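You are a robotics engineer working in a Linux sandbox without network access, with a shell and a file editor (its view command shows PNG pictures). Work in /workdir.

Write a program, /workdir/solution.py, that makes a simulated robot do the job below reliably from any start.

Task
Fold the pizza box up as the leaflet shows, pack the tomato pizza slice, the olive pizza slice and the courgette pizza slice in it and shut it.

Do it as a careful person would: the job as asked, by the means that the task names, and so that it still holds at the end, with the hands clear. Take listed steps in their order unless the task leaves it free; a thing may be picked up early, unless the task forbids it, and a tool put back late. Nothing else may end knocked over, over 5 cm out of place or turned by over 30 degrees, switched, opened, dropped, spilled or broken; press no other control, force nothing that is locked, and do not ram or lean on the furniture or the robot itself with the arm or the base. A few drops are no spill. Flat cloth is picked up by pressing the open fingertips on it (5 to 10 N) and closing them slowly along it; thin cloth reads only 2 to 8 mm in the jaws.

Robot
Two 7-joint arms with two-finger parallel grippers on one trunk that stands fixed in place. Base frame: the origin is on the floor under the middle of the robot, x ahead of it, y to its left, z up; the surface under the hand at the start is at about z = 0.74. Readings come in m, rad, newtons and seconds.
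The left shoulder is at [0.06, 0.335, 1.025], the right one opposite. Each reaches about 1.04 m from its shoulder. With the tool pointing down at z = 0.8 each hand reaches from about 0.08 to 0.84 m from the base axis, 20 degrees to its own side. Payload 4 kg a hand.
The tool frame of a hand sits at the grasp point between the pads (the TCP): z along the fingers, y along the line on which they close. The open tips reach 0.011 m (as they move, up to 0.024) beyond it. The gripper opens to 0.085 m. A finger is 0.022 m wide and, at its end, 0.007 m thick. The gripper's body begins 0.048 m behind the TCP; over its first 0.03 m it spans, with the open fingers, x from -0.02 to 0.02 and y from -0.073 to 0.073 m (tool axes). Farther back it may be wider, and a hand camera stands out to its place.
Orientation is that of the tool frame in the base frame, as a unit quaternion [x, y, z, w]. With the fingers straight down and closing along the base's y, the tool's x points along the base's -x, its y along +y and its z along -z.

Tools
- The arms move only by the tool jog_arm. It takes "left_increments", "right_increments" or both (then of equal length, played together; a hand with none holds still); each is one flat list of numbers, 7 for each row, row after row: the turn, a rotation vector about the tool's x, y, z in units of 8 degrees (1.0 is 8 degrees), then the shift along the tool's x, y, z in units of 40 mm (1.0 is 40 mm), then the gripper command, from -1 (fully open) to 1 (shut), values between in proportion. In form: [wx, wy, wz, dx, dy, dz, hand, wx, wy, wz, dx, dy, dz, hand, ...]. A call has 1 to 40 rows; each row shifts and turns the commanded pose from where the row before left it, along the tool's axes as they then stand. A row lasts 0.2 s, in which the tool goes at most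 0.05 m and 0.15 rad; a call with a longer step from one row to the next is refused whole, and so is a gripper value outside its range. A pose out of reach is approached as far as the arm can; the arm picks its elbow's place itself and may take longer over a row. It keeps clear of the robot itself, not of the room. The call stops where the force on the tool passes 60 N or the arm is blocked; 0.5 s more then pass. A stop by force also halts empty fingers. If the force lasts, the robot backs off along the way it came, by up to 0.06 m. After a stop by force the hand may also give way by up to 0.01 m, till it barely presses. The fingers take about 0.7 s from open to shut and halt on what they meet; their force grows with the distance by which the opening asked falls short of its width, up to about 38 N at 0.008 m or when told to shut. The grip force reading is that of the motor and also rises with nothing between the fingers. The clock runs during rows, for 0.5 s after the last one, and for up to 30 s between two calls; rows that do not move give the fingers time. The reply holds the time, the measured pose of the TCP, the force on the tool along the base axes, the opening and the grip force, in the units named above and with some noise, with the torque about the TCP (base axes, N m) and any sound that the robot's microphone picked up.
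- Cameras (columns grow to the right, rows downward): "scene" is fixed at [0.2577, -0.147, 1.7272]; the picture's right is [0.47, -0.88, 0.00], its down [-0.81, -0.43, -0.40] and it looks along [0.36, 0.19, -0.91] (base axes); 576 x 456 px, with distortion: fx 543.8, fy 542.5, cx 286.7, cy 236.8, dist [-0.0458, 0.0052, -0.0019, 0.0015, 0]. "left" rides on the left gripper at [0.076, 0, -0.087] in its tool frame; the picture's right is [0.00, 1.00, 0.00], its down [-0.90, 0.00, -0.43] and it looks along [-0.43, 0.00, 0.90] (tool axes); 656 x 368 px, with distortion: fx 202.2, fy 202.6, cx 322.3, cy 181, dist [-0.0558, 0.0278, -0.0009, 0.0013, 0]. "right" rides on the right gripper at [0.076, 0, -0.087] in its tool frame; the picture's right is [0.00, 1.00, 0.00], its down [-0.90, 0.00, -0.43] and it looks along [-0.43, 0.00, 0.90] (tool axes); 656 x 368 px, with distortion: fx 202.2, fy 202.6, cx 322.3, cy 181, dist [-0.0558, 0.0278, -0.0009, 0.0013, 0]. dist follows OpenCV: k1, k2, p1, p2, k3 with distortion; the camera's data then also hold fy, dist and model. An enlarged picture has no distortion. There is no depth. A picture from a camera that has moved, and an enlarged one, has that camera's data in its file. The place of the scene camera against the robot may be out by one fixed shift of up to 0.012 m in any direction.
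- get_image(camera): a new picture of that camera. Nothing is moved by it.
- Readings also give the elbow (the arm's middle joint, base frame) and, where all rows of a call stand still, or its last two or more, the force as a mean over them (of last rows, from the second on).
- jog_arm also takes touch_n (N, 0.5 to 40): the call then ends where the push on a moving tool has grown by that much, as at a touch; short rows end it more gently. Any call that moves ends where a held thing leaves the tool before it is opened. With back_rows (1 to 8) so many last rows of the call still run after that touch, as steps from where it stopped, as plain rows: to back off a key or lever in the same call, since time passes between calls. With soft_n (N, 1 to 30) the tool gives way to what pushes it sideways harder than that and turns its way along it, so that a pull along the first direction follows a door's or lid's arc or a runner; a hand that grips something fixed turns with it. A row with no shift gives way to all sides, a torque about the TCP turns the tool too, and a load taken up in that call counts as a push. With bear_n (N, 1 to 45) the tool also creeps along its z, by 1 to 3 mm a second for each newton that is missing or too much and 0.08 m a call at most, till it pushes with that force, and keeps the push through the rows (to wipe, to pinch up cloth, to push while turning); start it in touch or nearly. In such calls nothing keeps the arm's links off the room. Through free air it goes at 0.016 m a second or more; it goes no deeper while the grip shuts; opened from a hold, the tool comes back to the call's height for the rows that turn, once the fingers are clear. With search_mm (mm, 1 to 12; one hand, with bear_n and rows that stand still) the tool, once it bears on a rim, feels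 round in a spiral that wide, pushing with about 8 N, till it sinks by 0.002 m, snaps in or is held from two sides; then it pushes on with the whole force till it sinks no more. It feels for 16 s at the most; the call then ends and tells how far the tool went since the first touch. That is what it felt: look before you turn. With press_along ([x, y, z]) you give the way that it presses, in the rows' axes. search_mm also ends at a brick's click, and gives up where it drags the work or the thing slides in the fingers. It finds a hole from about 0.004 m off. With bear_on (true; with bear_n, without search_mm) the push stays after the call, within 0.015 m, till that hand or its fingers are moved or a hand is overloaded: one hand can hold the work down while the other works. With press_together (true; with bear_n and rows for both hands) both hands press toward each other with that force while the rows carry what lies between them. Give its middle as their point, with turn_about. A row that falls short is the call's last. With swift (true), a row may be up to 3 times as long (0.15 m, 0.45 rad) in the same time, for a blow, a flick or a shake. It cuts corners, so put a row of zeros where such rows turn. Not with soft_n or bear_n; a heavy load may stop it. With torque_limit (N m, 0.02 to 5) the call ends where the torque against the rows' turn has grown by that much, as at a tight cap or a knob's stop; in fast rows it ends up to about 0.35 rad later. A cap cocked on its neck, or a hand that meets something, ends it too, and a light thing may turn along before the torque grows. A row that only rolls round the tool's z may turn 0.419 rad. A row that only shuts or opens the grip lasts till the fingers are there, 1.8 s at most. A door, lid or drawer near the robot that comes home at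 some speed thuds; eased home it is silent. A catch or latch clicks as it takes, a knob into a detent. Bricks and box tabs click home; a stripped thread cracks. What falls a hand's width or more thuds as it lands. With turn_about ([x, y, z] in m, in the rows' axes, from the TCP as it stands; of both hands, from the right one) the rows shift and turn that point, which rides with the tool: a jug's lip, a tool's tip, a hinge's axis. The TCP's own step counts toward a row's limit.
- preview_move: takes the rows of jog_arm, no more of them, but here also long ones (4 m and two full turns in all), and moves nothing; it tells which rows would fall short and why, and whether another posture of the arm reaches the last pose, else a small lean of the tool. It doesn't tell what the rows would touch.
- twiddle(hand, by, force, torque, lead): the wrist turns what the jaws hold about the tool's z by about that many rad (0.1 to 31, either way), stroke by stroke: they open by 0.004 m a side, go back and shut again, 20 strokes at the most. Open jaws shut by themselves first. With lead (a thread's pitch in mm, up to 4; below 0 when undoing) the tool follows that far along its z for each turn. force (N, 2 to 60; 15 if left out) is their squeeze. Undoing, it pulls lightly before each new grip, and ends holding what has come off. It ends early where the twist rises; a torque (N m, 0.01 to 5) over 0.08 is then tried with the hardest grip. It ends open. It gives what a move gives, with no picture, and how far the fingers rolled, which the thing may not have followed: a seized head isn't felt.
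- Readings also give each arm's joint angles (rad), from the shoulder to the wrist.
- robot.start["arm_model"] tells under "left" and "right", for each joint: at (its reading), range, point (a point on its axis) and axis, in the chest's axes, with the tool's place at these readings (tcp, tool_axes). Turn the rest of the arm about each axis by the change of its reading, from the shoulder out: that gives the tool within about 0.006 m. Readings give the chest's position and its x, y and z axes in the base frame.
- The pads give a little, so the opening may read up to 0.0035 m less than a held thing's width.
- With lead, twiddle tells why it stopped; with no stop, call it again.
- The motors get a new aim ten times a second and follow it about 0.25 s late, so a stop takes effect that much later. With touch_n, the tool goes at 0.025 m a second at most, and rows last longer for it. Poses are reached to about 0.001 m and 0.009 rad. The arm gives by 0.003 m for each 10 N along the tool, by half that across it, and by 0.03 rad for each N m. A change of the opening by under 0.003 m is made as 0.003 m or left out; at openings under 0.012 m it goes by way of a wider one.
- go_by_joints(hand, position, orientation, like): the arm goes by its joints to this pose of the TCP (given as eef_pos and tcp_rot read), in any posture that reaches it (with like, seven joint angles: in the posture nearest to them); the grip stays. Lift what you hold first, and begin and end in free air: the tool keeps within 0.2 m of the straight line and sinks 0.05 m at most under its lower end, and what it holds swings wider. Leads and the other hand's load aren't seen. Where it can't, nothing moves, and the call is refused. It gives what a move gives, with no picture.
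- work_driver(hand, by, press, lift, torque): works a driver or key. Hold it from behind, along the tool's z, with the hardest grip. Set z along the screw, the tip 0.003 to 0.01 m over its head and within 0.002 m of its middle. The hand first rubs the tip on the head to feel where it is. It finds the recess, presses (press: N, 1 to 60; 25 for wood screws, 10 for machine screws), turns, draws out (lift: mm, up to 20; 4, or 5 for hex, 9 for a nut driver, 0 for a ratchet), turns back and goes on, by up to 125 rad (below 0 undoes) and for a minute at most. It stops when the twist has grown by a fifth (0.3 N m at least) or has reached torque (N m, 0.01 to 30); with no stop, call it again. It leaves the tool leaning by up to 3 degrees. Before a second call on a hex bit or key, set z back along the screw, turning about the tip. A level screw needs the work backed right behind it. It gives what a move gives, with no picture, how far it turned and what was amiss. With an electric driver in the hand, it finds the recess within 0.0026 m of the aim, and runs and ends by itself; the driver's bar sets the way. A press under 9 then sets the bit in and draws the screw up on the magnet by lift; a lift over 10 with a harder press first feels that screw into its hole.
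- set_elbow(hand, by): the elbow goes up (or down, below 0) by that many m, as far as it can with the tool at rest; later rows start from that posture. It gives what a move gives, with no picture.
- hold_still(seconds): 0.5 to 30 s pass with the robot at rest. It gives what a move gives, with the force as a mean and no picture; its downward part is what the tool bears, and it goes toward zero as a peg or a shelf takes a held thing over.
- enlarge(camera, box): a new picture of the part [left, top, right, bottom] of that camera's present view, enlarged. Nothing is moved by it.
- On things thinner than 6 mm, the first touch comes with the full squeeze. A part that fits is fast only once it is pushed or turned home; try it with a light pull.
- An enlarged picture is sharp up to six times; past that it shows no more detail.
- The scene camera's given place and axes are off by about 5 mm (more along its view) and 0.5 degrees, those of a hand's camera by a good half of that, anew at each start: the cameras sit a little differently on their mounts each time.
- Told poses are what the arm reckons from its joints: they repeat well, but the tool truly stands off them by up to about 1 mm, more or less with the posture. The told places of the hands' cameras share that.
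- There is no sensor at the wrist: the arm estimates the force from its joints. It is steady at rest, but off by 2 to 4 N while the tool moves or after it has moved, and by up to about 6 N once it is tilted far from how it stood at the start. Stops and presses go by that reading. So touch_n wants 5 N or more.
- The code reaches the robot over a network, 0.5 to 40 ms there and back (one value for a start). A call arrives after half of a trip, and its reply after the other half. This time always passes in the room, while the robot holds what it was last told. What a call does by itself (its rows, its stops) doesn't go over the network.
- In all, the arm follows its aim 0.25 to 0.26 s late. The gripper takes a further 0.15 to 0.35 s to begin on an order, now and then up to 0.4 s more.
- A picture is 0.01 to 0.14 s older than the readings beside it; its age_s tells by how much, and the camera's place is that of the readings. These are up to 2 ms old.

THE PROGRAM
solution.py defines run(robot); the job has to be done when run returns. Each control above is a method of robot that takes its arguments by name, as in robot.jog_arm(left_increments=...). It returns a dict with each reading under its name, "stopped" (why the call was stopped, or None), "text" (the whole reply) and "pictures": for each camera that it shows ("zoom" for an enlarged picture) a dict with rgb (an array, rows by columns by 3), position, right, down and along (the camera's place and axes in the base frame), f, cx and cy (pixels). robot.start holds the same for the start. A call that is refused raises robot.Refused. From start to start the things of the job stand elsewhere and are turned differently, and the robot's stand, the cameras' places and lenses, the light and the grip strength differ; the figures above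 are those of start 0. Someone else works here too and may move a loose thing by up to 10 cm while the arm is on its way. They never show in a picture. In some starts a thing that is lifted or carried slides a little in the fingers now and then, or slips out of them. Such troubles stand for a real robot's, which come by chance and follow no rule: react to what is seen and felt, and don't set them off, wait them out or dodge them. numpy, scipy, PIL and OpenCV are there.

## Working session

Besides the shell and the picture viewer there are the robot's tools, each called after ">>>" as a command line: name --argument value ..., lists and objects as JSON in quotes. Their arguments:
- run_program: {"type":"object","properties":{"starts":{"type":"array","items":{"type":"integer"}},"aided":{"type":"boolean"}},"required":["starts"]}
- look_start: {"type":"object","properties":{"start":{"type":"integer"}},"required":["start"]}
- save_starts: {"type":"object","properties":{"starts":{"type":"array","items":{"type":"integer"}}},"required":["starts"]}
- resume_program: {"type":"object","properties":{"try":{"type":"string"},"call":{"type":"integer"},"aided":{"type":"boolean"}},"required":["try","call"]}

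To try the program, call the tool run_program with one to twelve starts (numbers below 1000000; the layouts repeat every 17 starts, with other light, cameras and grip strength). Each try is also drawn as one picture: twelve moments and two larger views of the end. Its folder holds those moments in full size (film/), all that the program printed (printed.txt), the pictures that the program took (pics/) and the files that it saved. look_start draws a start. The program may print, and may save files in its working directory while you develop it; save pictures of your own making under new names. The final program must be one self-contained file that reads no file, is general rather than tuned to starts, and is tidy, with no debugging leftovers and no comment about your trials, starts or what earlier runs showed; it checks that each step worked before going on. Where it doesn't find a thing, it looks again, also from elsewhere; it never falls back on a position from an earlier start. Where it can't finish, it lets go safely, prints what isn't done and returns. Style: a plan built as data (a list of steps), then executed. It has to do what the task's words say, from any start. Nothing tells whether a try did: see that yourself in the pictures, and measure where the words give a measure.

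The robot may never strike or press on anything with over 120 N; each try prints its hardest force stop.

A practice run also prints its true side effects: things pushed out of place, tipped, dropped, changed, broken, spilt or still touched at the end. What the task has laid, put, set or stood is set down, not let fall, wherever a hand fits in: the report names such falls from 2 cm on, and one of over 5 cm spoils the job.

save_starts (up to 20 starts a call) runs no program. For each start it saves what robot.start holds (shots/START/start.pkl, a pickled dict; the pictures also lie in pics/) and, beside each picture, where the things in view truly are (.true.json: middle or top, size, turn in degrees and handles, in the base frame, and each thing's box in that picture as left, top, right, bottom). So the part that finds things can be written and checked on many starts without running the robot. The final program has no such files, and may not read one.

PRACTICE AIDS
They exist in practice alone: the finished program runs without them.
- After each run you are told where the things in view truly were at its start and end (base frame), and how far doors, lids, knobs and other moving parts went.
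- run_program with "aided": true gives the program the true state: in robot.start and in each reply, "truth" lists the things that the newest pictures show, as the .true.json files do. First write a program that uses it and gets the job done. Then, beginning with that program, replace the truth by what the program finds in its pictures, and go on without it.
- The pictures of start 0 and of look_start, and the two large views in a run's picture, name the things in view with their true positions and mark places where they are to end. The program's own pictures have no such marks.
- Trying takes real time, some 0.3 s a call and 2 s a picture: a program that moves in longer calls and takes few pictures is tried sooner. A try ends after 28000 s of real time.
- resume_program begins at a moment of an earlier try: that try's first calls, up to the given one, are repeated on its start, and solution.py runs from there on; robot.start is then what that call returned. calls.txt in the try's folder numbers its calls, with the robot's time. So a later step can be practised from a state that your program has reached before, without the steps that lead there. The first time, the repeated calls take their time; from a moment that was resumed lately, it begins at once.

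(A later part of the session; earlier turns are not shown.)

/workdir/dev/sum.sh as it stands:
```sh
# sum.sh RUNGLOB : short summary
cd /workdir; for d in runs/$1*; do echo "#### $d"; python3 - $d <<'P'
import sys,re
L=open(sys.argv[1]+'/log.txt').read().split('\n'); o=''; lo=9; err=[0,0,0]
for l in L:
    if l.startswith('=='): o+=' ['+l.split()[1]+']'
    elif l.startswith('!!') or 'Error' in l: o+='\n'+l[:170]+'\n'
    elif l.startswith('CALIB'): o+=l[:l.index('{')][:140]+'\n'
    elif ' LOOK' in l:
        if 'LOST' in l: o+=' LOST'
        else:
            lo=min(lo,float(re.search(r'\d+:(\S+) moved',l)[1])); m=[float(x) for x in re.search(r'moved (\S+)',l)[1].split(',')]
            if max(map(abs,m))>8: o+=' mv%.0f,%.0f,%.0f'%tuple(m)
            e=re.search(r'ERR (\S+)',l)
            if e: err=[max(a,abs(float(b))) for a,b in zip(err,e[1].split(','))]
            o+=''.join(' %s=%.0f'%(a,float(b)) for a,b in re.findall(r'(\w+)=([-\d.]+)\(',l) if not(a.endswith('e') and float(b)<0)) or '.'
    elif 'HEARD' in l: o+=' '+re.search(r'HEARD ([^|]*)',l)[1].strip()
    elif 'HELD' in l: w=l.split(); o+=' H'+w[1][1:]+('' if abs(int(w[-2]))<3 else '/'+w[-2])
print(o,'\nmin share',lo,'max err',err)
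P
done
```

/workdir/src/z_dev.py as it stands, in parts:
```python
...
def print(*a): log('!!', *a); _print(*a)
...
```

```bash
cd /workdir; cat src/c1_map.py src/c2_fit.py
```

```text
# ---------------------------------------------------------------- pictures

CARD_WARMTH = 0.21  # log(red / green) of card, over that of the table
DARK = 45
HAND_HULL = np.array([(x, sy * y, z) for sy in (1, -1) for x, y, z in (
    (14, 18, 27), (-14, 18, 27), (22, 66, -45), (-22, 66, -45), (102, 22, -82), (102, 22, -128),
    (-64, 20, -82), (45, 45, -260), (-45, 45, -260))], float)


class View:
    """A picture and the camera that took it. `mount` corrects the camera's told place and axes."""

    def __init__(self, picture, mount):
        self.picture, self.mount = picture, mount
        self.rgb = picture['rgb'].astype(np.float32) + 4
        self.clear = np.ones(self.rgb.shape[:2], np.float32)
        red, green, _ = cv2.split(cv2.blur(self.rgb, (5, 5))[::3, ::3])
        warmth = np.log(red / green)[green > DARK]
        self.bare = np.median(warmth[warmth < np.percentile(warmth, 4) + 0.08])

    def hide_hands(self, gap, other):
        """Masks the fingers of the camera's own hand, and the other hand."""
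        wide = gap / 215
        half = [(max(wide - 0.12, 0), 0.68), (max(wide - 0.12, 0), 0.06), (0.1 + wide, 0.06), (0.18 + wide, 0.25),
                (0.4 + wide, 0.3), (1.5 + wide, 1.0)]
        fingers = np.array(mirrored(half)) * self.picture['f'] + (self.picture['cx'], self.picture['cy'])
        cv2.fillPoly(self.clear, [np.int32(fingers)], 0)
        hull = HAND_HULL + Y * np.sign(HAND_HULL) * (HAND_HULL[:, 2:] > 0) * other.gap / 2
        points = np.linspace(hull[:, None], hull, 8).reshape(-1, 3) @ other.rot.T + other.tcp
        pixels = self.project(points)
        pixels = pixels[np.abs(pixels).max(1) < 2000]
        if len(pixels) > 2:
            cv2.fillConvexPoly(self.clear, cv2.convexHull(np.int32(pixels)), 0)
        return self

    def camera(self):
        axes = np.array([self.picture[way] for way in ('right', 'down', 'along')]).T
        return (np.array(self.picture['position']) * 1000 + axes @ self.mount[:3],
                axes @ cv2.Rodrigues(self.mount[3:] / 300)[0])

    def project(self, points):
        """The pixels of points; far outside the picture for those that the camera cannot see."""
        position, axes = self.camera()
        x, y, z = np.moveaxis((points - position) @ axes, -1, 0)
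        x, y, picture = x / np.maximum(z, 1), y / np.maximum(z, 1), self.picture
        k1, k2, p1, p2, k3 = picture.get('dist', [0] * 5)
        r2 = np.minimum(x * x + y * y, 6)
        radial = 1 + r2 * (k1 + r2 * (k2 + r2 * k3))
        u = picture['f'] * (x * radial + 2 * p1 * x * y + p2 * (r2 + 2 * x * x)) + picture['cx']
        v = picture.get('fy', picture['f']) * (y * radial + p1 * (r2 + 2 * y * y) + 2 * p2 * x * y) + picture['cy']
        return np.where((z > 1)[..., None], np.stack([u, v], -1), -1e4)

    def sample(self, pixels):
        """The colours at a 2D array of pixels, and whether each of them is in plain view."""
        pixels = pixels.astype(np.float32)
        return (cv2.remap(self.rgb, pixels, None, cv2.INTER_LINEAR, borderMode=cv2.BORDER_REPLICATE),
                cv2.remap(self.clear, pixels, None, cv2.INTER_LINEAR) > 0.99)

    def cardness(self, colours):
        """0 for the colour of the bare table and 1 for that of card, in light and in shade."""
        return (np.log(colours[..., 0] / colours[..., 1]) - self.bare) / CARD_WARMTH

    def cast(self, points):
        """Where points are seen against the table."""
        position = self.camera()[0]
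        drop = np.maximum(position[2] - points[..., 2:], 40)
        return position + (points - position) * (position[2] - TABLE) / drop


CELL = 4.0
MAP_CORNER = np.array([240.0, -700.0, TABLE])
MAP_POINTS = MAP_CORNER + CELL * np.dstack([*np.mgrid[:200, :370], np.zeros((200, 370))])


def cells(points):
    """The (column, row) in the table's map of points."""
    return np.round((points - MAP_CORNER)[..., 1::-1] / CELL).astype(np.int32)


def warmth_map(view):
    """The table from above, as a view shows it: 0 where it is bare, 1 on card, NaN where it is not seen."""
    colours, clear = view.sample(view.project(MAP_POINTS))
    seen = cv2.erode(np.uint8(clear & (colours[..., 1] > DARK)), np.ones((3, 3))) > 0
    return np.where(seen, cv2.blur(view.cardness(colours), (2, 2)), np.nan).astype(np.float32)


def silhouette(box, view):
    """The cells of the table's map that the box covers in a view."""
    mask = np.zeros(MAP_POINTS.shape[:2], np.uint8)
    for outline in box.outlines():
        cv2.fillPoly(mask, [cells(view.cast(outline))], 1)
    return mask


def search_box(box, views, turns):
    """Matches the box's silhouette all over the table. Gives the best match's score and its box."""
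    maps = [np.nan_to_num(np.clip(warmth_map(view), 0, 1) * 2 - 1) for view in views]
    best = (-np.inf, box)
    for yaw in turns:
        trial, score, reach = box.varied(yaw=yaw), 0, 100
        column, row = cells(trial.origin)
        for view, cardness in zip(views, maps):
            inside = np.zeros((2 * reach + 1,) * 2, np.float32)
            for outline in trial.outlines():
                cv2.fillPoly(inside, [cells(view.cast(outline)) - (column, row) + reach], 1)
            rim = cv2.dilate(inside, np.ones((11, 11))) - inside
            score += cv2.filter2D(cardness, -1, inside / inside.sum() - rim / rim.sum(), borderType=cv2.BORDER_CONSTANT)
        _, top, _, (column, row) = cv2.minMaxLoc(score / len(views) / 2)
        if top > best[0]:
            best = (top, trial.varied(shift=(MAP_POINTS[row, column] - trial.origin)[:2]))
    return best


def beyond(value, low, high):
    return np.maximum(0, np.maximum(low - value, value - high))


class Table:
    """Where the table is free, where its near edge runs, and so where the box is best worked on."""

    RIM = 12  # the table's edge is trimmed with wood
    # What the card and the fingers sweep over (left, right, front, back), until and after the front is locked.
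    ROOM = {False: [(-110, 195, -150, 150), (-100, 100, -232, -150), (-110, 150, 150, 345)],
            True: [(-100, 115, -135, 150), (-110, 195, 150, 290), (-100, 100, 290, 380)]}

    def __init__(self, box, views):
        bare = np.zeros(MAP_POINTS.shape[:2], bool)
        for view in views:
            bare |= cv2.morphologyEx(np.uint8(warmth_map(view) < 0.3), cv2.MORPH_OPEN, np.ones((3, 3))) > 0
        covered = cv2.dilate(silhouette(box, views[0]), np.ones((7, 7))) > 0
        _, labels = cv2.connectedComponents(np.uint8(bare & ~covered), connectivity=4)
        around = labels[(cv2.dilate(np.uint8(covered), np.ones((7, 7))) > 0) & (labels > 0)]
        counts = np.bincount(around, minlength=2)
        bare = np.isin(labels, np.flatnonzero(counts > 0.1 * counts.max()))
        middle = cells(box.origin)[0]
        nearest = [column.argmax() for column in bare.T[max(middle - 90, 0):middle + 110] if column.any()]
        self.edge = MAP_CORNER[0] + CELL * np.percentile(nearest, 30) - self.RIM
        self.taken = np.float32(~bare & ~covered & (MAP_POINTS[..., 0] > self.edge + 30))

    def misfit(self, yaw, locked):
        """For each cell of the map, how badly it suits the box at a yaw."""
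        reach = 100
        room = np.zeros((2 * reach + 1,) * 2, np.float32)
        for left, right, front, back in self.ROOM[locked]:
            corners = np.array([(left, front, 0), (right, front, 0), (right, back, 0), (left, back, 0)])
            cv2.fillPoly(room, [cells(corners @ turn(Z, yaw).T + MAP_CORNER) + reach], 1)
        x, y, _ = np.moveaxis(MAP_POINTS, -1, 0)
        ledge = x + (turn(Z, yaw) @ ((-130.5, 222, 0) if locked else (-143, 5, 0)))[0] - self.edge
        return (cv2.filter2D(self.taken, -1, room) * CELL ** 2 / 30
                + 3 * beyond(x, self.edge + 105, np.inf) + beyond(x, 505, 545)
                + 0.3 * beyond(y, *((80, 150) if locked else (130, 170))) + 3 * beyond(yaw, -1, 3)
                + np.clip(5 * (15 - abs(ledge - 4)), 0, 25))  # a finger needs table beside the near edge, or none

    def best_place(self, box):
        """The best origin and yaw, and how much worse the box lies now."""
        places = []
        for yaw in range(-11, 14, 3):
            misfit = cv2.blur(self.misfit(yaw, box.locked), (3, 3))
            misfit += 0.01 * np.linalg.norm(MAP_POINTS - box.origin, axis=2)
            least, _, (column, row), _ = cv2.minMaxLoc(misfit)
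            places.append((least, yaw, MAP_POINTS[row, column]))
        least, yaw, origin = min(places, key=lambda place: place[0])
        column, row = np.clip(cells(box.origin), 0, np.array(self.taken.shape[::-1]) - 1)
        return origin.copy(), yaw, self.misfit(wrapped(box.yaw), box.locked)[row, column] - least
# ---------------------------------------------------------------- fitting the box to pictures

def borders(outline):
    """The first and last points of a convex outline's sides, and the direction out of each."""
    first = np.array(outline, float)
    last = np.roll(first, -1, 0)
    out = (last - first) @ [[0, 1], [-1, 0]] / np.linalg.norm(last - first, axis=1, keepdims=True)
    return first, last, out * np.sign(((first - first.mean(0)) * out).sum(1, keepdims=True))


BORDERS = [borders(panel.outline) for panel in PANELS.values()]
RIM = np.array([(index, *first + (last - first) * part, CARD / 2, *out, 0)
                for index, sides in enumerate(BORDERS) for first, last, out in zip(*sides)
                for part in arc(0, 1, 5 / np.linalg.norm(last - first))[1:-1]])
RIM = RIM[(RIM[:, 2] > -187.9) | (np.abs(np.abs(RIM[:, 1]) - 50.5) > 20)]  # the tabs are left out
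RIM_PANEL, RIM_POINT, RIM_OUT = RIM[:, 0].astype(int), RIM[:, 1:4], RIM[:, 4:]


def unit(vectors):
    return vectors / (np.linalg.norm(vectors, axis=-1, keepdims=True) + 1e-9)


def placed(frames, panels, points):
    """Where points of the flat blank are, each on the panel with a given index."""
    rots, shifts = frames
    return np.einsum('nij,nj->ni', rots[panels], points) + shifts[panels]


def first_hit(frames, position, rays):
    """The index of the panel that each ray meets first, or -1, and at which multiple of the ray."""
    panel, nearest = np.full(len(rays), -1), np.full(len(rays), np.inf)
    for index, (rot, shift, (first, _, out)) in enumerate(zip(*frames, BORDERS)):
        start, way = (position - shift) @ rot, rays @ rot
        reach = (CARD / 2 - start[2]) / (way[:, 2] + 1e-9)
        spots = start[:2] + reach[:, None] * way[:, :2]
        hit = (reach > 0) & (reach < nearest) & (spots @ out.T < (first * out).sum(1) + 0.8).all(1)
        panel[hit], nearest[hit] = index, reach[hit]
    return panel, nearest


class Edges:
    """The edges that a view should show of a box, and where they are found in the picture."""

    def __init__(self, box, view, reach):
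        """Searches across each edge, about `reach` mm either way."""
        frames, position = box.frames(), view.camera()[0]
        points = placed(frames, RIM_PANEL, RIM_POINT)
        rots = frames[0][RIM_PANEL]
        out, normal, rays = np.einsum('nij,nj->ni', rots, RIM_OUT), rots[:, :, 2], points - position
        across = unit(np.cross(rays, np.cross(normal, out)))
        across *= np.sign((across * out).sum(1, keepdims=True))
        face = np.sign((across * normal).sum(1, keepdims=True)) * CARD / 2  # the face whose rim is outermost
        pixels = view.project(points + face * normal)
        step = view.project(points + face * normal + across) - pixels
        scale = np.linalg.norm(step, axis=1)

        _, depth = first_hit(frames, position, rays)
        behind, farther = (first_hit(frames, position, rays + aside * across)[0] for aside in (2, 4.5))
        behind = np.where(farther < 0, behind, farther)
        outline = behind < 0
        level = (frames[0][behind, :, 2] * normal).sum(1) > 0.95
        wanted = outline | (~level & (reach < 5))  # from far off, only outlines can be told apart
        keep = np.flatnonzero((depth > 0.985) & wanted & view.sample(pixels[None])[1][0])
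        self.view, self.panels, self.outline = view, RIM_PANEL[keep], outline[keep]
        self.points, self.scale = (RIM_POINT + face * Z)[keep], scale[keep]
        self.pixels, self.normals = pixels[keep], unit(step[keep])
        self.offsets = self.strength = np.zeros(0)
        if len(keep):
            self.search(reach * self.scale + 1.5)
        self.trust = self.strength / ((0.6 + 0.4 * self.scale) * np.where(self.outline, 1, 2.5)) ** 2 / 8

    def search(self, reach):
        """Outlines show as a step from card to table in hue, and the other edges as a step in brightness."""
        places = np.arange(-2 * int(reach.max()) - 7, 2 * int(reach.max()) + 8) / 2
        colours, clear = self.view.sample(self.pixels[:, None] + places[:, None] * self.normals[:, None])
        red, green = (cv2.GaussianBlur(colours[..., channel], (7, 1), 1.2) for channel in (0, 1))
        light = green[:, np.abs(places) <= 3].mean(1, keepdims=True) + 10
        warmth = (red - np.exp(self.view.bare) * green) / CARD_WARMTH
        steps = np.where(self.outline[:, None], warmth[:, :-6] - warmth[:, 6:],
                         3 * np.abs(green[:, :-6] - green[:, 6:])) / light * (clear[:, :-6] & clear[:, 6:])
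        peaks = (steps[:, 1:-1] > steps[:, :-2]) & (steps[:, 1:-1] >= steps[:, 2:])
        places = places[4:-4]
        merit = np.clip(steps[:, 1:-1] * 2.5 - 0.5, 0, 1) * peaks * np.clip(1 - (places / reach[:, None]) ** 2, 0, 1)
        self.offsets, self.strength = places[merit.argmax(1)], merit.max(1)

    def misses(self, frames):
        """By how many pixels the box's edges miss those that were found."""
        moved = self.view.project(placed(frames, self.panels, self.points)) - self.pixels
        return (moved * self.normals).sum(1) - self.offsets


def refine(box, views, spreads, reaches=(18, 9, 4, 3, 2.5), mounts=()):
    """The box moved and bent to fit the edges in the views.

    `spreads` tells how far the angle of each panel in it may be off. Any cameras' `mounts` are fitted too, in place.
    """
    names, count = list(spreads), 3 + len(spreads)
    prior = np.diag(np.r_[6, 6, 2, list(spreads.values()), [2.5, 2.5, 3.5, 1.5, 1.5, 1.5] * len(mounts)] ** -2.0)
    change = np.zeros(len(prior))

    def changed(by):
        for mount, value in zip(mounts, by[count:].reshape(-1, 6)):
            mount[:] = value
        return box.varied(by[:2], by[2], {name: box.angle[name] + part for name, part in zip(names, by[3:])})

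    def misses(by):
        frames = changed(by).frames()
        return np.concatenate([edges.misses(frames) for edges in found])

    for reach in reaches:
        found = [Edges(changed(change), view, reach) for view in views]
        miss = misses(change)
        slope = np.array([misses(change + 0.1 * way) - miss for way in np.eye(len(change))]).T / 0.1
        limit = np.concatenate([0.5 + edges.scale * reach / 4 for edges in found])
        trust = np.concatenate([edges.trust for edges in found])
        step = np.zeros(len(change))
        for _ in range(6):
            weighted = slope.T * trust / (1 + ((miss + slope @ step) / limit) ** 2)
            step = -np.linalg.solve(weighted @ slope + prior, weighted @ miss + prior @ change)
        change += step
    return changed(change)


def support(box, views):
    """For each panel, how many points of its edges the views should show, and how many they do show."""
    expected, seen = np.zeros((2, len(PANELS)))
    for view in views:
        edges = Edges(box, view, 2.5)
        weight = np.where(edges.outline, 1, 0.5)
        expected += np.bincount(edges.panels, weight, len(PANELS))
        seen += np.bincount(edges.panels, weight * edges.strength, len(PANELS))
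    return expected, seen


def share_seen(box, views, name=None):
    """The share of the box's edges in view, or of one panel's, that the views bear out."""
    expected, seen = (counts[list(PANELS).index(name)] if name else counts.sum() for counts in support(box, views))
    return (seen + 3.5) / (expected + 5)


def merit(box, views):
    expected, seen = support(box, views)
    return seen.sum() - 0.6 * expected.sum()


def search_about(box, views):
    """The best fit from starts all round the box's last place."""
    starts = [box.varied(radius * np.array(sincos(way))) for radius, ways in ((45, 6), (90, 12))
              for way in np.arange(ways) * 360 / ways]
    return max((refine(start, views, {}, (30, 24, 16, 9, 4)) for start in starts), key=lambda fit: merit(fit, views))


def scan_angles(box, views, names):
    """Tries the named panels at all angles, the first two together and then each by itself.

    A panel stays as it was unless the views speak for another angle.
    """
    def best(options):
        other = max((box.varied(angles=angles) for angles in options), key=lambda option: merit(option, views))
        return other if merit(other, views) > merit(box, views) + 4 else box

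    if len(names) > 1 and PANELS[names[1]].parent == names[0] and 'side' not in names[0]:
        box = best({names[0]: first, names[1]: second} for first in range(0, 97, 6) for second in range(0, 97, 8))
    for name in names * min(len(names), 2):
        box = best({name: angle} for angle in range(-72 if 'ear' in name else 0, 140, 4))
    return box
```

```bash
cd /workdir; for d in runs/061*; do echo "## $d"; cat $d/log.txt | cut -c1-110; done
```

```text
## runs/061_start13
tomato 47 38
    0 47.2/0.2 38.4/0.6!(2.4) 38.4/1.1 38.4/1.1! 47.2/0.1
    8 47.6/0.1 36.8/1.1 36.8/1.6 36.8/0.5 47.6/0.0
    9 47.6/0.1 38.0/1.3 38.0/0.9 38.0/0.7 46.8/0.0
    11 47.2/0.0 38.4/0.7 38.4/0.6 38.8/0.4 47.6/0.0
    12 47.6/0.0 36.8/1.4 36.8/1.1 36.8/0.7 46.8/0.1
    13 46.8/0.1 38.0/1.1 38.0/1.1 38.0/0.7 46.8/0.0
    plain 9 [36.4  0.8] [38.8  1.7] last (38.0, 0.8)
olive 47 39
    0 47.2/0.0 39.6/1.0 39.6/1.0 39.6/0.9! 47.6/0.0
    2 46.8/0.0 39.2/1.1 39.2/1.5 39.2/0.7 47.2/0.1
    5 46.8/0.0 39.2/1.0 39.2/1.2 39.2/0.8! 47.2/0.0
    9 46.8/0.1 39.2/1.2 39.2/0.5 39.2/1.8! 46.8/0.1
    11 47.2/0.0 38.8/0.0! 39.2/0.7 39.2/1.1 47.2/0.0
    13 47.2/0.1 39.6/0.8 39.6/0.7 39.6/0.3 47.6/0.0
    14 47.6/0.1 39.6/0.0 39.6/0.5 39.6/0.2 47.6/0.0
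    plain 8 [37.6  0.9] [39.6  2. ] last (39.2, 1.0)
courgette 42 38.5
    1 41.6/1.0 38.8/1.3 38.8/1.3 38.8/0.7! 43.6/0.0
    2 43.6/0.0 39.2/0.8 39.2/0.7 39.2/1.0! 44.0/0.1
    3 41.2/1.2 38.8/1.4 38.8/1.0 38.4/1.8! 44.4/0.0
    plain 12 [37.2  0.9] [38.8  2.3] last (38.4, 1.7)
## runs/061_start14
tomato 60 39
    0 59.8/0.1 38.5/1.7 38.5/1.7 38.5/1.6! 60.5/0.1
    1 60.5/0.2 38.8/1.4 38.8/1.5 38.8/1.3! 60.9/0.2
    3 59.8/0.1 39.5/0.4!(1.9) 39.5/0.7 39.5/0.9 60.5/0.1
    4 60.5/0.0 40.3/0.1! 38.5/2.4 38.1/1.0 59.8/0.0
    6 60.5/0.1 38.1/1.2 38.1/1.5 38.1/1.3! 59.8/0.0
    7 59.8/0.0 39.2/1.0 39.2/1.1 39.2/0.2 59.8/0.1
    11 60.9/0.1 39.2/0.8 39.2/0.9 39.2/0.6 59.8/0.1
    12 59.8/0.0 39.2/0.2 39.2/0.3 39.2/0.7 60.5/0.1
    plain 7 [37.4  0.8] [39.5  2.2] last (39.2, 0.8)
olive 60 38
    0 59.8/0.0 38.5/0.3!(1.9) 38.8/1.0 38.8/0.9 59.5/0.0
    2 59.8/0.0 36.7/1.3 36.7/1.5 36.4/1.2! 60.5/0.0
    3 60.5/0.2 38.1/0.1!(1.9) 38.5/0.7 38.5/1.3 60.5/0.1
    4 60.5/0.0 38.5/0.7 38.8/1.7 38.5/0.5 60.5/0.1
    7 59.8/0.0 38.5/0.5 38.5/0.6 38.5/0.7 60.5/0.2
    8 60.5/0.1 38.8/0.4 38.8/0.7 38.8/0.2 60.9/0.0
    10 59.8/0.1 38.5/1.1 38.5/1.1 38.5/0.7 60.5/0.1
    11 60.5/0.1 38.5/0.7 38.8/1.5 38.5/0.7 60.5/0.0
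    13 59.5/0.1 38.1/1.4 38.1/1.3 38.5/0.6 59.8/0.0
    plain 6 [38.1  0.9] [38.8  1.5] last (38.5, 0.9)
courgette 47 38
    1 47.3/0.1 39.2/0.7!(2.0) 38.8/0.6 38.8/1.7 46.9/0.1
    2 46.9/0.0 38.5/0.9 38.5/1.4 38.5/1.3! 47.3/0.1
    4 47.6/0.0 38.8/1.3! 38.5/1.0 38.5/1.5 47.6/0.0
    7 47.6/0.1 37.4/1.8 37.4/1.5 37.4/1.4! 47.6/0.1
    10 47.6/0.1 38.8/0.7!(1.9) 38.5/0.9 38.5/0.8 47.6/0.0
    11 47.6/0.0 38.8/0.8! 38.5/0.8 38.5/0.9 47.3/0.0
    plain 9 [37.4  0.9] [38.1  2.6] last (37.4, 1.4)
## runs/061_start15
tomato 47 38
    2 46.8/0.0 38.5/1.3 38.5/1.6 38.5/1.2! 47.2/0.0
    plain 14 [36.4  1.1] [38.9  2.9] last (38.5, 1.1)
olive 47 39
    2 47.2/0.0 40.0/0.0!(1.9) 40.0/0.7 40.0/0.0 47.2/0.1
    4 47.2/0.0 39.6/0.6 39.6/1.0 39.6/0.7 47.5/0.0
    7 46.8/0.1 39.2/1.1 39.2/1.1 39.2/0.7 47.2/0.1
    11 46.8/0.0 39.2/0.1 39.2/0.3 39.2/0.6 47.2/0.0
    13 47.5/0.0 39.6/1.5 39.6/0.3 39.6/0.2 46.8/0.1
    plain 10 [37.1  0.8] [40.   1.8] last (39.2, 1.1)
courgette 42 38.5
    1 41.8/1.4 38.9/1.0 38.9/1.2 38.9/0.8! 43.6/0.1
    2 43.6/0.0 38.5/0.0!(2.0) 38.9/0.8 38.9/1.0 43.6/0.1
    10 41.8/0.0 38.9/1.2 38.9/1.2 38.9/0.6 43.6/0.1
    11 43.6/0.1 38.9/1.1 38.9/1.1 38.9/0.3 43.9/0.1
    plain 11 [38.5  0.8] [39.2  1.8] last (38.9, 1.2)
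## runs/061_start4
tomato 47 39
    0 47.4/0.1 39.7/1.0 39.7/0.9 39.7/1.0! 47.7/0.0
    3 47.4/0.0 39.0/0.0!(2.7) 39.7/0.7 39.7/0.4 47.7/0.2
    4 47.7/0.0 39.7/0.2 39.7/0.3 39.7/0.4 47.7/0.1
    5 47.7/0.0 39.7/0.3 39.7/0.4 39.7/0.0 47.7/0.1
    6 47.7/0.1 39.7/0.0 39.7/0.1 39.7/0.0 47.7/0.0
    7 47.7/0.1 38.7/0.8 38.7/1.4 38.7/0.5 46.7/0.0
    10 47.7/0.0 39.7/0.5 39.7/0.5 39.7/0.1 47.7/0.1
    11 47.7/0.1 39.7/0.0 39.7/0.1 39.7/0.1 47.7/0.0
    12 47.7/0.1 39.7/0.0 39.7/0.0 39.7/0.3 47.7/0.0
    13 47.7/0.1 39.7/0.0 39.7/0.1 39.7/0.0 47.7/0.1
    14 47.7/0.0 38.7/0.1 38.7/0.8 39.0/0.5 46.7/0.0
    plain 4 [38.1  0.9] [39.7  1.4] last (39.7, 1.4)
olive 42 38.5
    8 41.6/0.6 39.0/1.2 39.0/0.5 39.0/0.5 44.2/0.1
    11 41.6/1.0 39.0/1.1 39.0/1.7 39.0/0.7 44.2/0.1
    13 41.9/1.1 38.4/1.6 38.4/1.8 38.4/0.6 44.5/0.1
    plain 12 [37.8  0.8] [39.  2.] last (38.7, 1.5)
courgette 47 37
    1 47.7/0.0 37.1/0.1!(2.2) 37.8/1.5 37.8/0.3 47.7/0.0
    2 47.7/0.0 37.8/0.7 37.8/0.3 38.1/0.6 46.7/0.1
    3 46.7/0.1 37.1/1.3 37.1/0.7 37.8/0.7 47.4/0.0
    4 47.4/0.1 37.8/0.2 37.8/1.2 37.8/0.6 47.7/0.2
    7 47.4/0.0 37.1/0.7 37.8/0.1 37.8/0.0 47.7/0.1
    14 47.4/0.0 37.8/0.9 37.8/0.8 38.1/0.5 47.7/0.1
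    plain 9 [37.1  0.9] [38.1  1.9] last (37.8, 1.9)
## runs/061_start7
tomato 47 37
    plain 15 [35.5  2. ] [37.5  4.9] last (36.0, 4.9)
olive 60 39
    2 60.5/0.0 38.5/1.5 38.5/1.7 38.5/1.6! 60.5/0.1
    8 60.7/0.1 38.7/1.7 38.7/1.5 38.7/1.5! 60.5/0.0
    11 60.0/0.2 39.5/1.3 39.5/1.3 39.5/1.2! 60.5/0.1
    plain 12 [37.5  0.9] [39.5  2.1] last (39.3, 0.9)
courgette 60 38
    2 59.5/0.0 38.5/1.6 38.5/2.2 38.5/1.0! 60.0/0.0
    10 60.0/0.2 38.7/0.5!(2.1) 41.5/0.1 38.0/1.1 60.0/0.0
    14 60.0/0.1 38.5/1.5 38.5/0.4 38.5/0.6! 60.0/0.0
    plain 12 [36.7  1.1] [38.5  3.1] last (37.2, 1.8)
## runs/061_start8
tomato 47 37
    0 47.2/0.1 37.3/0.1!(2.1) 37.6/0.8 37.6/0.8 47.5/0.1
    1 47.5/0.0 37.6/1.1 38.0/1.0 38.0/0.6 46.9/0.0
    2 46.9/0.0 37.3/1.3 37.0/1.0 37.3/0.7 47.2/0.1
    7 47.2/0.0 37.6/1.1 37.6/0.7 37.6/0.7 47.5/0.2
    13 46.9/0.0 37.3/0.6 37.3/0.9 37.6/0.7 47.2/0.0
    plain 10 [37.3  0.8] [38.   1.4] last (37.6, 1.4)
olive 60 39
    4 60.4/0.2 38.3/1.4 38.3/1.8 38.3/2.5! 60.4/0.0
    plain 14 [38.   0.8] [39.6  2.1] last (38.3, 1.6)
courgette 60 38
    2 60.1/0.1 47.9/0.1!(2.0) 38.3/2.4 38.3/1.3 60.4/0.1
    3 60.4/0.0 37.3/3.4 37.3/3.2 37.3/2.7!(2.2) 60.1/0.0
    plain 13 [37.3  1.1] [38.9  2.7] last (38.0, 2.2)
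```

```bash
cd /workdir; sh dev/sum.sh 059; ls runs/059_start22 | head -50; cat runs/059_start22/log.txt | sed -n '/== 10/,/== 12/p' | cut -c1-150
```

```text
#### runs/059_start20
 [0]CALIB 494,222,740 24.6 ERR +0.1,+0.1,-0.0  edge 348.0 best (array([516., 252., 740.]), 1, np.float64(148.28935374731373)) loose 3 
. [1].... [2].. ns=93 [3] fs=93 [4] fbe=88 [5] nbe=88 [6].. nfe=88 [7] ffe=87 [8] ns=91 [9] fs=91 [10] iw=32 [11] click, click fw=90 wt=94 iw=86 [12]. mv2,14,-0. [13].. nw=93 [14].. fag=92 [15] flp=54 [16].. l=15 [17] bw=40 l=21 [18] H.97 H.78 H.78 H.77. [19] H.98 H.89 H.90 H.89. [20]. [21] H.95 H.82 H.78 H.79. [22]. bw=88 l=93 flp=87 
min share 0.64 max err [1.3, 1.1, 0.5]
#### runs/059_start22
 [0]CALIB 616,170,740 -29.8 ERR -0.5,-0.7,+0.2  edge 448.0 best (array([556., 196., 740.]), 1, np.float64(184.85047519213447)) loose 3 
. [1]. mv16,-2,-7... [2].. ns=93 [3] fs=93 [4] fbe=87 [5] mv9,-5,-2 nbe=89 [6].. nfe=89 [7] ffe=88 [8] ns=91 [9] fs=92 [10] iw=33 [11] click, click fw=90 wt=94 iw=86 [12].. [13].. nw=94 [14].. fag=91 [15] flp=52 [16].. l=18 [17] bw=41 l=21 [18] H.98 H.83 H.77 H.77. [19] H.98 H.88 H.83 H.83. [20]. [21] H.96 H.82 H.79 H.79. [22]. bw=88 l=93 flp=87 
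min share 0.58 max err [3.6, 4.4, 0.9]
#### runs/059_start29
 [0]CALIB 637,193,740 19.3 ERR +0.9,-0.7,+0.2  edge 448.0 best (array([556., 164., 740.]), 1, np.float64(276.980824433418)) loose 3 
. [1]. mv26,5,6.. mv9,2,2. [2].. ns=93 [3] fs=94 [4] fbe=91 [5] mv8,-5,-3 nbe=89 [6].. nfe=87 [7] ffe=88 [8] ns=91 [9] fs=91 [10] iw=33 [11] click, click fw=90 wt=94 iw=86 [12].. [13].. nw=97 [14].. fag=94 [15] flp=52 [16].. l=16 [17] bw=41 l=15 [18] H.95 H.79 H.78 H.78. [19] H.95 H.84 H.81 H.81. [20]. [21] H.96 H.85 H.87 H.87. [22]. bw=87 l=93 flp=87 
min share 0.68 max err [2.5, 2.8, 0.5]
calls.txt
data.pkl
film
film.png
log.txt
pics
printed.txt
solution.py
state00.pkl
state01.pkl
state02.pkl
state03.pkl
state04.pkl
state05.pkl
state06.pkl
state07.pkl
state08.pkl
state09.pkl
state10.pkl
state11.pkl
state12.pkl
state13.pkl
state14.pkl
state15.pkl
state16.pkl
state17.pkl
state18.pkl
state19.pkl
state20.pkl
state21.pkl
state22.pkl
state23.pkl
v002_find_blank.pkl
v007_survey.pkl
v011_survey.pkl
v013_look.pkl
v019_look.pkl
v025_look.pkl
v029_look.pkl
v035_look.pkl
v039_look.pkl
v043_look.pkl
v057_look.pkl
v072_look.pkl
v080_look.pkl
v088_look.pkl
v094_look.pkl
v098_look.pkl
v105_look.pkl
v113_look.pkl
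== 10 crease the inner wall (call 127)
128 250s crease_in:1258 go_b R | 
129 252s lift_edge:1099 R | 
130 254s lift_edge:1101 L e5,3,16 F1,6,26 R e2,-7,4 F-1,-12,9 | 
131 260s lift_edge:1102 L e6,8,16 F-1,13,29 R e1,-2,3 F1,-5,6 | wt=8 iw=68
132 264s lift_edge:1107 L e4,-0,16 F-2,2,28 R | fw=1 wt=1 iw=32
133 266s crease_in:1261 R | 
135 LOOK  0.4s 368:0.77 moved 0.6,0.5,-0.0 iw=33.2(68:0.79) ERR -0.4,+0.2,+0.0 ffe+2
== 11 fold the front wall up, roll the inner wall over and lock it (call 135)
136 269s lock_fron:1276 go_b R | 
137 271s lock_fron:1278 R | 
138 279s lock_fron:1279 R e1,-2,1 F2,-3,2 | fw=90 wt=10 iw=54 nfe=90 fs=90 ffe=90
139 283s lock_fron:1281 R e0,2,2 F2,-0,3 | fw=85 wt=11 iw=122 ffe=89
140 286s lock_fron:1282 L e3,-5,16 F-0,-5,27 R e-1,13,7 F3,15,4 | fw=91 wt=22 iw=137 ffe=90
141 288s lock_fron:1283 R e-1,9,13 F-1,5,15 | wt=50 iw=124 fs=91
142 290s lock_fron:1285 L e-1,1,-0 F-1,3,-1 | 
143 291s lock_fron:1285 L | 
144 299s lock_fron:1285 go_b L | wt=51
145 300s lock_fron:1286 L | 
146 303s lock_fron:1287 L e5,-6,23 F0,-2,30 | fw=90 wt=70 iw=106 ns=91
147 306s lock_fron:1288 R | wt=69 iw=107 ns=90 @=563,189,-1
148 310s lock_fron:1289 R | 
149 312s lock_fron:1290 R | 
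150 314s lock_fron:1293 R o9.2/27.0 | wt=70 iw=110 @=563,190,-1
151 315s lock_fron:1294 L e1,-4,8 F0,-2,9 | @=564,191,-2
152 317s lock_fron:1295 L e6,-6,26 F-1,-1,35 R o9.2/26.5 | wt=71 iw=109 @=563,190,-1
153 320s lock_fron:1296 R e6,6,27 F1,-2,33 o9.2/26.2 HEARD click, click | wt=87 iw=93
154 322s lock_fron:1297 R o9.2/26.4 | wt=88 iw=92
155 323s lock_fron:1298 R | 
156 324s lock_fron:1299 R | 
157 326s lock_fron:1302 R | 
158 328s lock_fron:1303 L | wt=87 @=562,190,-1
159 329s lock_fron:1303 L | 
160 331s lock_fron:1304 L | 
162 LOOK  0.5s 929:0.72 moved -0.9,0.0,0.1 fw=89.5(122:0.81) wt=93.5(90:0.67) iw=86.0(53:0.80) ERR -1.0,-0.1,-0.2 wt+7 iw-6
== 12 slide the lid within easy reach (call 162)
```

```bash
cd /workdir; cat runs/059_start20/log.txt | sed -n '/== 11/,/== 12/p' | cut -c1-150;  cat runs/059_start20/log.txt | sed -n '/== 18/,$p' | cut -c1-150
```

```text
== 11 fold the front wall up, roll the inner wall over and lock it (call 135)
136 271s lock_fron:1276 go_b R | 
137 274s lock_fron:1278 R | 
138 281s lock_fron:1279 R e2,-1,1 F-1,-4,2 | fw=90 wt=10 iw=54 fs=90 ffe=90
139 286s lock_fron:1281 R e0,2,3 F1,0,3 | fw=85 wt=12 iw=122 ffe=89
140 289s lock_fron:1282 L e2,-5,14 F0,-4,27 R e-1,12,8 F3,14,5 | fw=91 wt=24 iw=136 ffe=90 @=520,244,1
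141 291s lock_fron:1283 R e-1,9,13 F-2,6,14 | wt=48 iw=126 fs=91
142 292s lock_fron:1285 L | iw=125 @=520,243,1
143 294s lock_fron:1285 L | 
144 302s lock_fron:1285 go_b L | wt=49
145 303s lock_fron:1286 L | 
146 306s lock_fron:1287 L e5,-6,21 F-2,-0,29 | fw=90 wt=69 iw=107 ns=91
147 308s lock_fron:1288 R | iw=106
148 312s lock_fron:1289 R | 
149 314s lock_fron:1290 R | 
150 315s lock_fron:1293 R o9.2/35.6 | wt=70 iw=110 @=521,244,1
151 317s lock_fron:1294 L e1,-3,8 F-1,-2,10 | 
152 319s lock_fron:1295 L e7,-6,26 F-3,-0,38 R o9.2/36.0 | wt=72 iw=109
153 322s lock_fron:1296 R e7,5,31 F2,-4,36 o9.2/35.8 HEARD click, click | wt=95 iw=86
154 324s lock_fron:1297 R o9.2/35.7 | 
155 325s lock_fron:1298 R e-1,0,2 F-1,-1,-1 | 
156 326s lock_fron:1299 R e-1,-0,2 F-1,-1,-2 | 
157 328s lock_fron:1302 R e-0,-0,2 F0,1,1 | 
158 329s lock_fron:1303 L | wt=93 @=520,245,1
159 330s lock_fron:1303 L | 
160 332s lock_fron:1304 L | 
162 LOOK  0.5s 916:0.82 moved -0.1,0.1,-0.7 fw=89.5(118:0.84) wt=93.5(90:0.70) iw=86.0(53:0.78) ERR -0.0,+0.2,+0.1 ffe-2
== 12 slide the lid within easy reach (call 162)
== 18 pack the tomato slice (call 256)
SLICES oli@-10,-281,12,49[oli -3,-2,0,0] cou@39,-219,12,48[cou -3,-2,0,-1]
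257 564s hover_ove:1448 go_b R | 
SLICES tom@-56,-339,12,55[tom -5,1,0,0] cou@42,-214,12,49[cou -4,4,0,0] oli@-8,-275,12,49[oli -6,3,0,0]
259 566s pack_slic:1511 R | 
260 568s pack_slic:1512 R | 
261 569s pack_slic:1513 R | 
262 571s squeeze_g:1474 R o36.4/4.0 | tom=467,-176,762,-34,0
263 572s squeeze_g:1475 hold R o36.4/3.4 | tom=466,-176,762,-34,0
265 573s carry:1488 R o36.4/3.4 | tom=466,-176,790,-34,0
  HELD 0.97 0.91 0.59 0.47 0.41 0.45 0 0
267 576s carry:1488 R o36.4/3.3 | tom=557,-3,789,-90,0
  HELD 0.78 0.70 0.41 0.39 0.41 0.44 0 0
269 577s carry:1488 R o36.4/2.6 | tom=557,7,816,-90,0
270 579s carry:1488 R o36.4/3.8 | tom=557,164,816,-90,0
  HELD 0.78 0.71 0.44 0.38 0.40 0.42 0 0
272 580s carry:1488 R o36.4/3.1 | tom=557,164,777,-90,0
  HELD 0.77 0.72 0.45 0.41 0.36 0.44 0 1
274 582s set_down:1502 R o36.4/2.9 | tom=557,164,753,-90,0
275 584s pack_slic:1529 R | @=519,165,0 tom=559,164,753,-90,0
276 585s pack_slic:1530 R | tom=558,163,753,-90,0
277 586s pack_slic:1531 R | @=519,165,-0
279 LOOK  0.2s 678:0.82 moved 1.4,0.1,0.2 ERR +0.5,+0.4,+0.3 bw-2 l+3 ffe-2
SLICES tom@39,4,3,-0[tom -7,1,0,0] oli@-12,-281,12,49[oli -3,-2,0,0] cou@37,-219,12,49[cou -3,-2,0,0]
== 19 pack the olive slice (call 279)
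280 592s hover_ove:1448 go_b R | @=519,165,0
SLICES oli@-11,-277,12,49[oli -5,1,0,0] tom@41,8,3,-0[tom -10,2,0,0] cou@37,-213,12,49[cou -6,2,0,0]
282 593s pack_slic:1511 R | 
283 595s pack_slic:1512 R | 
284 597s pack_slic:1513 R | 
285 598s squeeze_g:1474 R o36.4/3.1 | oli=514,-115,762,-40,0
286 599s squeeze_g:1475 hold R o36.4/3.4 | 
288 600s carry:1488 R o36.4/3.6 | oli=514,-116,790,-40,0
  HELD 0.98 0.93 0.68 0.53 0.40 0.36 0 0
290 603s carry:1488 R o36.4/3.3 | @=519,165,-0 oli=482,-5,790,-90,0
  HELD 0.89 0.85 0.64 0.52 0.38 0.28 0 0
292 604s carry:1488 R o36.4/3.4 | oli=482,6,816,-90,0
293 606s carry:1488 R o36.4/2.8 | @=519,165,0 oli=480,162,815,-90,0
  HELD 0.90 0.85 0.65 0.54 0.39 0.30 1 0
295 608s carry:1488 R o36.4/2.7 | oli=481,161,777,-90,0
  HELD 0.89 0.84 0.65 0.54 0.39 0.30 0 0
297 610s set_down:1502 R o36.4/3.3 | oli=481,161,753,-90,0
298 611s pack_slic:1529 R | 
299 612s pack_slic:1530 R | 
300 614s pack_slic:1531 R | @=519,165,-0
302 LOOK  0.2s 670:0.82 moved -0.0,0.1,0.0 ERR +0.5,+0.5,+0.3 bw-2 l+3 ffe-2
SLICES oli@-40,2,3,-0[oli -6,-1,0,0] tom@39,4,3,-0[tom -7,1,0,0] cou@37,-219,12,49[cou -3,-2,0,0]
== 20 make room for the third slice (call 302)
303 616s make_room:1538 go_b R | 
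304 618s make_room:1538 R | 
305 620s make_room:1539 R | @=519,165,0
306 622s make_room:1540 R | 
307 625s make_room:1542 R | bw=42 tom=579,163,753,-88,0 oli=460,161,753,-91,0
308 626s make_room:1543 hold R | 
309 627s make_room:1544 R | 
310 629s make_room:1545 R | @=519,165,-0
312 LOOK  0.2s 680:0.78 moved 0.2,0.6,0.2 ERR +0.7,+1.0,+0.5 bw-2 l+4 ffe-2
SLICES oli@-61,2,3,-2[oli -6,-1,0,-0] tom@62,3,3,1[tom -7,3,0,-0] cou@35,-219,12,48[cou -4,-2,0,-1]
== 21 pack the courgette slice (call 312)
313 635s hover_ove:1448 go_b R | @=519,165,0
SLICES tom@61,8,3,1[tom -11,3,0,-0] cou@36,-217,12,49[cou -4,1,0,0]
315 636s pack_slic:1511 R | 
316 638s pack_slic:1512 R | 
317 640s pack_slic:1513 R | 
318 641s squeeze_g:1474 R o36.0/3.9 | cou=562,-53,762,-40,0
319 642s squeeze_g:1475 hold R o36.4/3.9 | 
321 644s carry:1488 R o36.0/3.6 | cou=562,-54,790,-40,0
  HELD 0.95 0.88 0.60 0.45 0.38 0.41 0 0
323 646s carry:1488 R o36.0/3.3 | @=519,165,-0 cou=522,-4,790,-89,0
  HELD 0.82 0.74 0.51 0.38 0.31 0.28 0 1
325 648s carry:1488 R o36.0/3.9 | cou=521,7,815,-89,0
326 650s carry:1488 R o36.0/3.0 | @=519,165,0 cou=520,163,815,-89,0
  HELD 0.78 0.73 0.50 0.38 0.31 0.27 0 0
328 651s carry:1488 R o36.0/2.6 | cou=520,164,778,-89,0
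  HELD 0.79 0.73 0.51 0.37 0.30 0.27 0 1
330 653s set_down:1502 R o36.0/3.7 | cou=520,163,753,-89,0
331 654s pack_slic:1529 R | 
332 655s pack_slic:1530 R | 
333 657s pack_slic:1531 R | @=519,165,-0
335 LOOK  0.2s 668:0.78 moved -0.0,0.1,-0.0 ERR +0.6,+1.1,+0.5 bw-2 l+4 ffe-2
SLICES oli@-61,2,3,-2[oli -6,-1,0,-0] cou@1,3,3,-0[cou -6,1,0,-1] tom@61,3,3,1[tom -7,2,0,-0]
== 22 shut the lid (call 335)
336 664s shut_lid:1574 go_b R | 
337 666s shut_lid:1574 R | 
338 670s shut_lid:1575 go_b L | @=519,165,0
340 LOOK  0.2s 708:0.64 moved -0.7,-1.0,-0.5 ERR +0.2,+0.0,-0.0 bw-2 l+4 ffe-2
341 672s shut_lid:1577 L R | tom=579,164,753,-88,0
342 677s shut_lid:1578 L | bw=90 l=67 fbe=90
343 680s shut_lid:1581 L | l=63 flp=54
344 685s shut_lid:1582 L | l=62
345 687s shut_lid:1583 L | l=64
346 690s shut_lid:1585 R | 
347 693s shut_lid:1586 R | bw=88 l=68 flp=97 @=519,166,0 oli=460,162,753,-91,0 cou=520,164,753,-89,0
348 695s shut_lid:1589 L e0,-0,0 F1,5,-3 R | bw=89 l=76 flp=100
349 696s shut_lid:1590 L e0,-0,2 F0,4,1 o85.6/1.0 | l=78 flp=99
350 699s shut_lid:1591 R | l=79 flp=96 oli=460,161,753,-91,0 cou=520,163,753,-89,0
351 701s shut_lid:1592 L | bw=88 l=93 flp=87 @=519,163,0 tom=579,162,753,-88,0 oli=460,160,753,-91,0 cou=520,162,753,-89,0
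352 708s shut_lid:1593 hold | 
353 710s shut_lid:1594 L | 
354 712s shut_lid:1595 L R | 
356 LOOK  0.6s 657:0.84 moved 0.1,-1.4,0.3 bw=88.0(85:0.72) l=93.0(98:0.85) flp=87.0(33:0.92) ERR +0.3,+0.6,+0.2 ffe-2
cpu 31
```

```bash
cd /workdir; grep -h -o "the arm stopped.*" runs/*/log.txt | sort | uniq -c | sort -rn | head; grep -h -i -o "stop.*" runs/06*/calls.txt runs/05*/calls.txt | cut -c1-140| sort | uniq -c | sort -rn | head; cat dev/dd.py; cat dev/mock.py | head -80
```

```text
      2 the arm stopped: stopped in row 8 (left hand): the force on the tool passed its limit at 60 N (the readings are from after the stop); the commanded pose is now the measured one
      2 the arm stopped: stopped in row 2 (right hand): the held thing left the tool; the commanded pose is now the measured one
      1 the arm stopped: stopped in row 9 (left hand): the held thing left the tool; the commanded pose is now the measured one
      1 the arm stopped: stopped in row 4 (right hand): the held thing left the tool; the commanded pose is now the measured one
import pickle,sys,glob,numpy as np
f=open(glob.glob(f'/workdir/runs/{sys.argv[1]}*/data.pkl')[0],'rb'); D=[]
try:
    while 1: D.append(pickle.load(f))
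except EOFError: pass
"""kinematic mock: runs the whole plan without physics; flags joint limits"""
exec(open('/workdir/dev/vt.py').read())
import json
class Refused(Exception): pass
class Mock:
    Refused=Refused
    def __init__(s,n):
        s.start=pickle.load(open(f'shots/{n}/start.pkl','rb')); s.r={k:v for k,v in s.start.items()}; s.r['stopped']=None
        s.arms={h:Arm(s.start,h) for h in HANDS}; s.q={h:s.arms[h].home.copy() for h in HANDS}; s.p={h:sensed(s.start,h) for h in HANDS}
        d=json.load(open(glob.glob(f'shots/{n}/pics/*scene.true.json')[0])); d=d if isinstance(d,list) else d['things']; s.T={t['name']:t for t in d}
        s.slices={k:Slice(np.array(s.T[k+' pizza slice']['centre'])*1000-10*Z,s.T[k+' pizza slice']['yaw'],{o:float(o==k) for o in SLOTS}) for k in SLOTS}
        s.held=None; s.worst={}; s.t=0; s.n=0
    def note(s,h,ok):
        a=s.arms[h]; m=np.minimum(s.q[h]-a.low,a.high-s.q[h]); v=m.min() if ok else -9
        key=(STEP[0],h[0].upper())
        if v<s.worst.get(key,(.1,))[0]: s.worst[key]=(round(v,2),m.argmin()+1)
    def reply(s):
        s.n+=1
        for h in HANDS:
            p=s.p[h]; gap=p.gap; f=0
            if h=='right':
                if gap>41 and s.held:
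                    k=s.held; s.slices[k]=s.slices[k]._replace(centre=p.tip-4.5*Z,yaw=np.degrees(np.arctan2(p.rot[1,1],p.rot[0,1]))+90); s.held=None
                near=[k for k,c in s.slices.items() if np.linalg.norm(c.centre-p.tip)<12]
                if 20<gap<40 and near and not s.held: s.held=near[0]
                if s.held: gap,f=38,4
            fake=4*Z if sys._getframe(5).f_code.co_name=='lift_edge' and h in s.moving else 0
            s.r.update({f'{h}_eef_pos':(p.tcp+fake)/1000,f'{h}_tcp_rot':Rotation.from_matrix(p.rot).as_quat(),f'{h}_opening':gap/1000,f'{h}_finger_force':f,f'{h}_joint angles':s.q[h]})
        s.r['heard']='click, click'
        return dict(s.r)
    def jog_arm(s,**k):
        s.moving=[h for h in HANDS if f'{h}_increments' in k]
        for h in s.moving:
            rows=np.reshape(k[f'{h}_increments'],(-1,7)); assert len(rows)<=40
            for r in rows:
                assert np.linalg.norm(r[:3])*np.radians(8)<=.15 and np.linalg.norm(r[3:6])*40<=50 and abs(r[6])<=1,r
                p=s.p[h]; s.p[h]=Pose(p.tcp+p.rot@r[3:6]*40,p.rot@cv2.Rodrigues(np.radians(r[:3]*8))[0],(1-r[6])/2*85)
                q=s.arms[h].inverse(s.q[h],s.p[h])
                if q is not None: s.q[h]=q
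                s.note(h,q is not None)
        return s.reply()
    def go_by_joints(s,hand,position,orientation,like):
        s.moving=[]; s.p[hand]=Pose(np.array(position)*1000,Rotation.from_quat(orientation).as_matrix(),s.p[hand].gap); s.q[hand]=np.array(like); s.note(hand,True); return s.reply()
    def hold_still(s,seconds): s.moving=[]; return s.reply()
STEP=[0]
RealEyes=Eyes
class Eyes(RealEyes):
    def view(s,hand): return None
    def note_grip(s): pass
    def slip(s): return 0.0 if s.robot.held else None
    def find_blank(s):
        t=s.robot.T['pizza box']; s.box.origin[:2]=np.array(t['centre'][:2])*1000; s.box.yaw=t['yaw']
        return [View(s.robot.start['pictures'][h],np.zeros(6)) for h in ('left','right','scene')]
    def calibrate(s,far,views):
        s.table=Table.__new__(Table); s.table.edge=400; s.table.taken=np.zeros(MAP_POINTS.shape[:2],np.float32); s.loose=list(s.robot.slices.values())
    def look(s,bends=None):
        s.box.angle.update(bends or {}); s.latest=[None,None]
        if STEP[0]==20 and bends is not None:
            for k,x in (('tomato',55),('olive',-55)): s.robot.slices[k]=s.robot.slices[k]._replace(centre=s.box.to_world((x,2,3)))
        return True
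def find_slices(view,box): return list(M.slices.values())
_perform=perform
def perform(job,step):
    STEP[0]=next(i for i,s in enumerate(PLAN) if s is step); return _perform(job,step)
_hov=hover_over_slice
def hover_over_slice(job,kind):
    t=time.time(); c,g=_hov(job,kind); print(f'   {g.heading:.0f} {g.leans} {time.time()-t:.1f}s',end=''); return c,g
for n in map(int,sys.argv[1:]):
    M=Mock(n); run(M); print(n,M.n,'calls',' '.join(f'{a}{b}:{v[0]}(q{v[1]})' for (a,b),v in M.worst.items()),flush=True)
```

```bash
cd /workdir; python3 - <<'E'
import sys; sys.argv=['','059_start29']
exec(open('dev/dd.py').read())
for n,w,r,a,T in D:
    if any('pack_slic' in x for x in w) and r['right_opening']<.047:
        print(n,w[0],round(r['clock'],1),r['right_opening'],r['right_finger_force'],(r['stopped'] or '')[:60])
print([t for k,t in D[-30][4].items() if 'slice' in k])
print(D[-30][2].keys())
E
cat runs/059_start29/printed.txt
```

```text
261 pack_slic:1513 568.7 0.0467 0.0 
262 squeeze_g:1474 570.0 0.036 4.0 
263 squeeze_g:1475 571.0 0.036 3.6 
265 carry:1488 572.4 0.036 3.6 
267 carry:1488 576.4 0.036 3.9 
269 carry:1488 577.5 0.036 3.7 
270 carry:1488 579.6 0.036 4.0 
272 carry:1488 581.0 0.036 4.0 
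274 set_down:1502 582.8 0.036 4.1 
275 pack_slic:1529 584.1 0.0448 0.2 
276 pack_slic:1530 585.6 0.0445 0.1 
285 squeeze_g:1474 600.7 0.0317 24.8 
286 squeeze_g:1475 601.7 0.0355 0.7 
287 squeeze_g:1474 603.0 0.0323 2.5 
288 squeeze_g:1475 604.0 0.0323 3.2 
290 carry:1488 605.4 0.0323 2.8 
292 carry:1488 609.1 0.0323 2.4 
294 carry:1488 610.3 0.0323 2.7 
295 carry:1488 612.4 0.0323 1.7 
297 carry:1488 613.8 0.0323 2.2 
299 set_down:1502 615.5 0.0323 2.5 
300 pack_slic:1529 616.9 0.044 0.0 
301 pack_slic:1530 618.4 0.044 0.0 
319 pack_slic:1513 646.7 0.0467 0.0 
320 squeeze_g:1474 648.0 0.036 3.7 
321 squeeze_g:1475 649.0 0.036 3.9 
323 carry:1488 650.3 0.036 3.5 
325 carry:1488 654.1 0.036 3.4 
327 carry:1488 655.2 0.036 3.6 
328 carry:1488 657.4 0.036 3.7 
330 carry:1488 658.7 0.036 3.7 
332 set_down:1502 660.5 0.036 3.5 
333 pack_slic:1529 661.8 0.044 0.0 
334 pack_slic:1530 663.3 0.044 0.0 
[{'name': 'tomato pizza slice', 'centre': [0.622, 0.157, 0.753], 'size': [0.1, 0.042, 0.02], 'yaw': 94.0, 'tilt': 0, 'foot_top_z': [0.743, 0.763]}, {'name': 'olive pizza slice', 'centre': [0.506, 0.154, 0.753], 'size': [0.1, 0.042, 0.02], 'yaw': 89.0, 'tilt': 0, 'foot_top_z': [0.743, 0.763]}, {'name': 'courgette pizza slice', 'centre': [0.653, -0.291, 0.762], 'size': [0.1, 0.042, 0.02], 'yaw': 175.0, 'tilt': 0, 'foot_top_z': [0.752, 0.772]}]
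dict_keys(['stopped', 'clock', 'left_eef_pos', 'left_tcp_rot', 'left_ft_force', 'left_ft_torque', 'left_opening', 'left_finger_force', 'left_joint angles', 'left_elbow', 'right_eef_pos', 'right_tcp_rot', 'right_ft_force', 'right_ft_torque', 'right_opening', 'right_finger_force', 'right_joint angles', 'right_elbow', "right joints allow a turn about the tool's z of", 'chest position', 'chest axes'])
```

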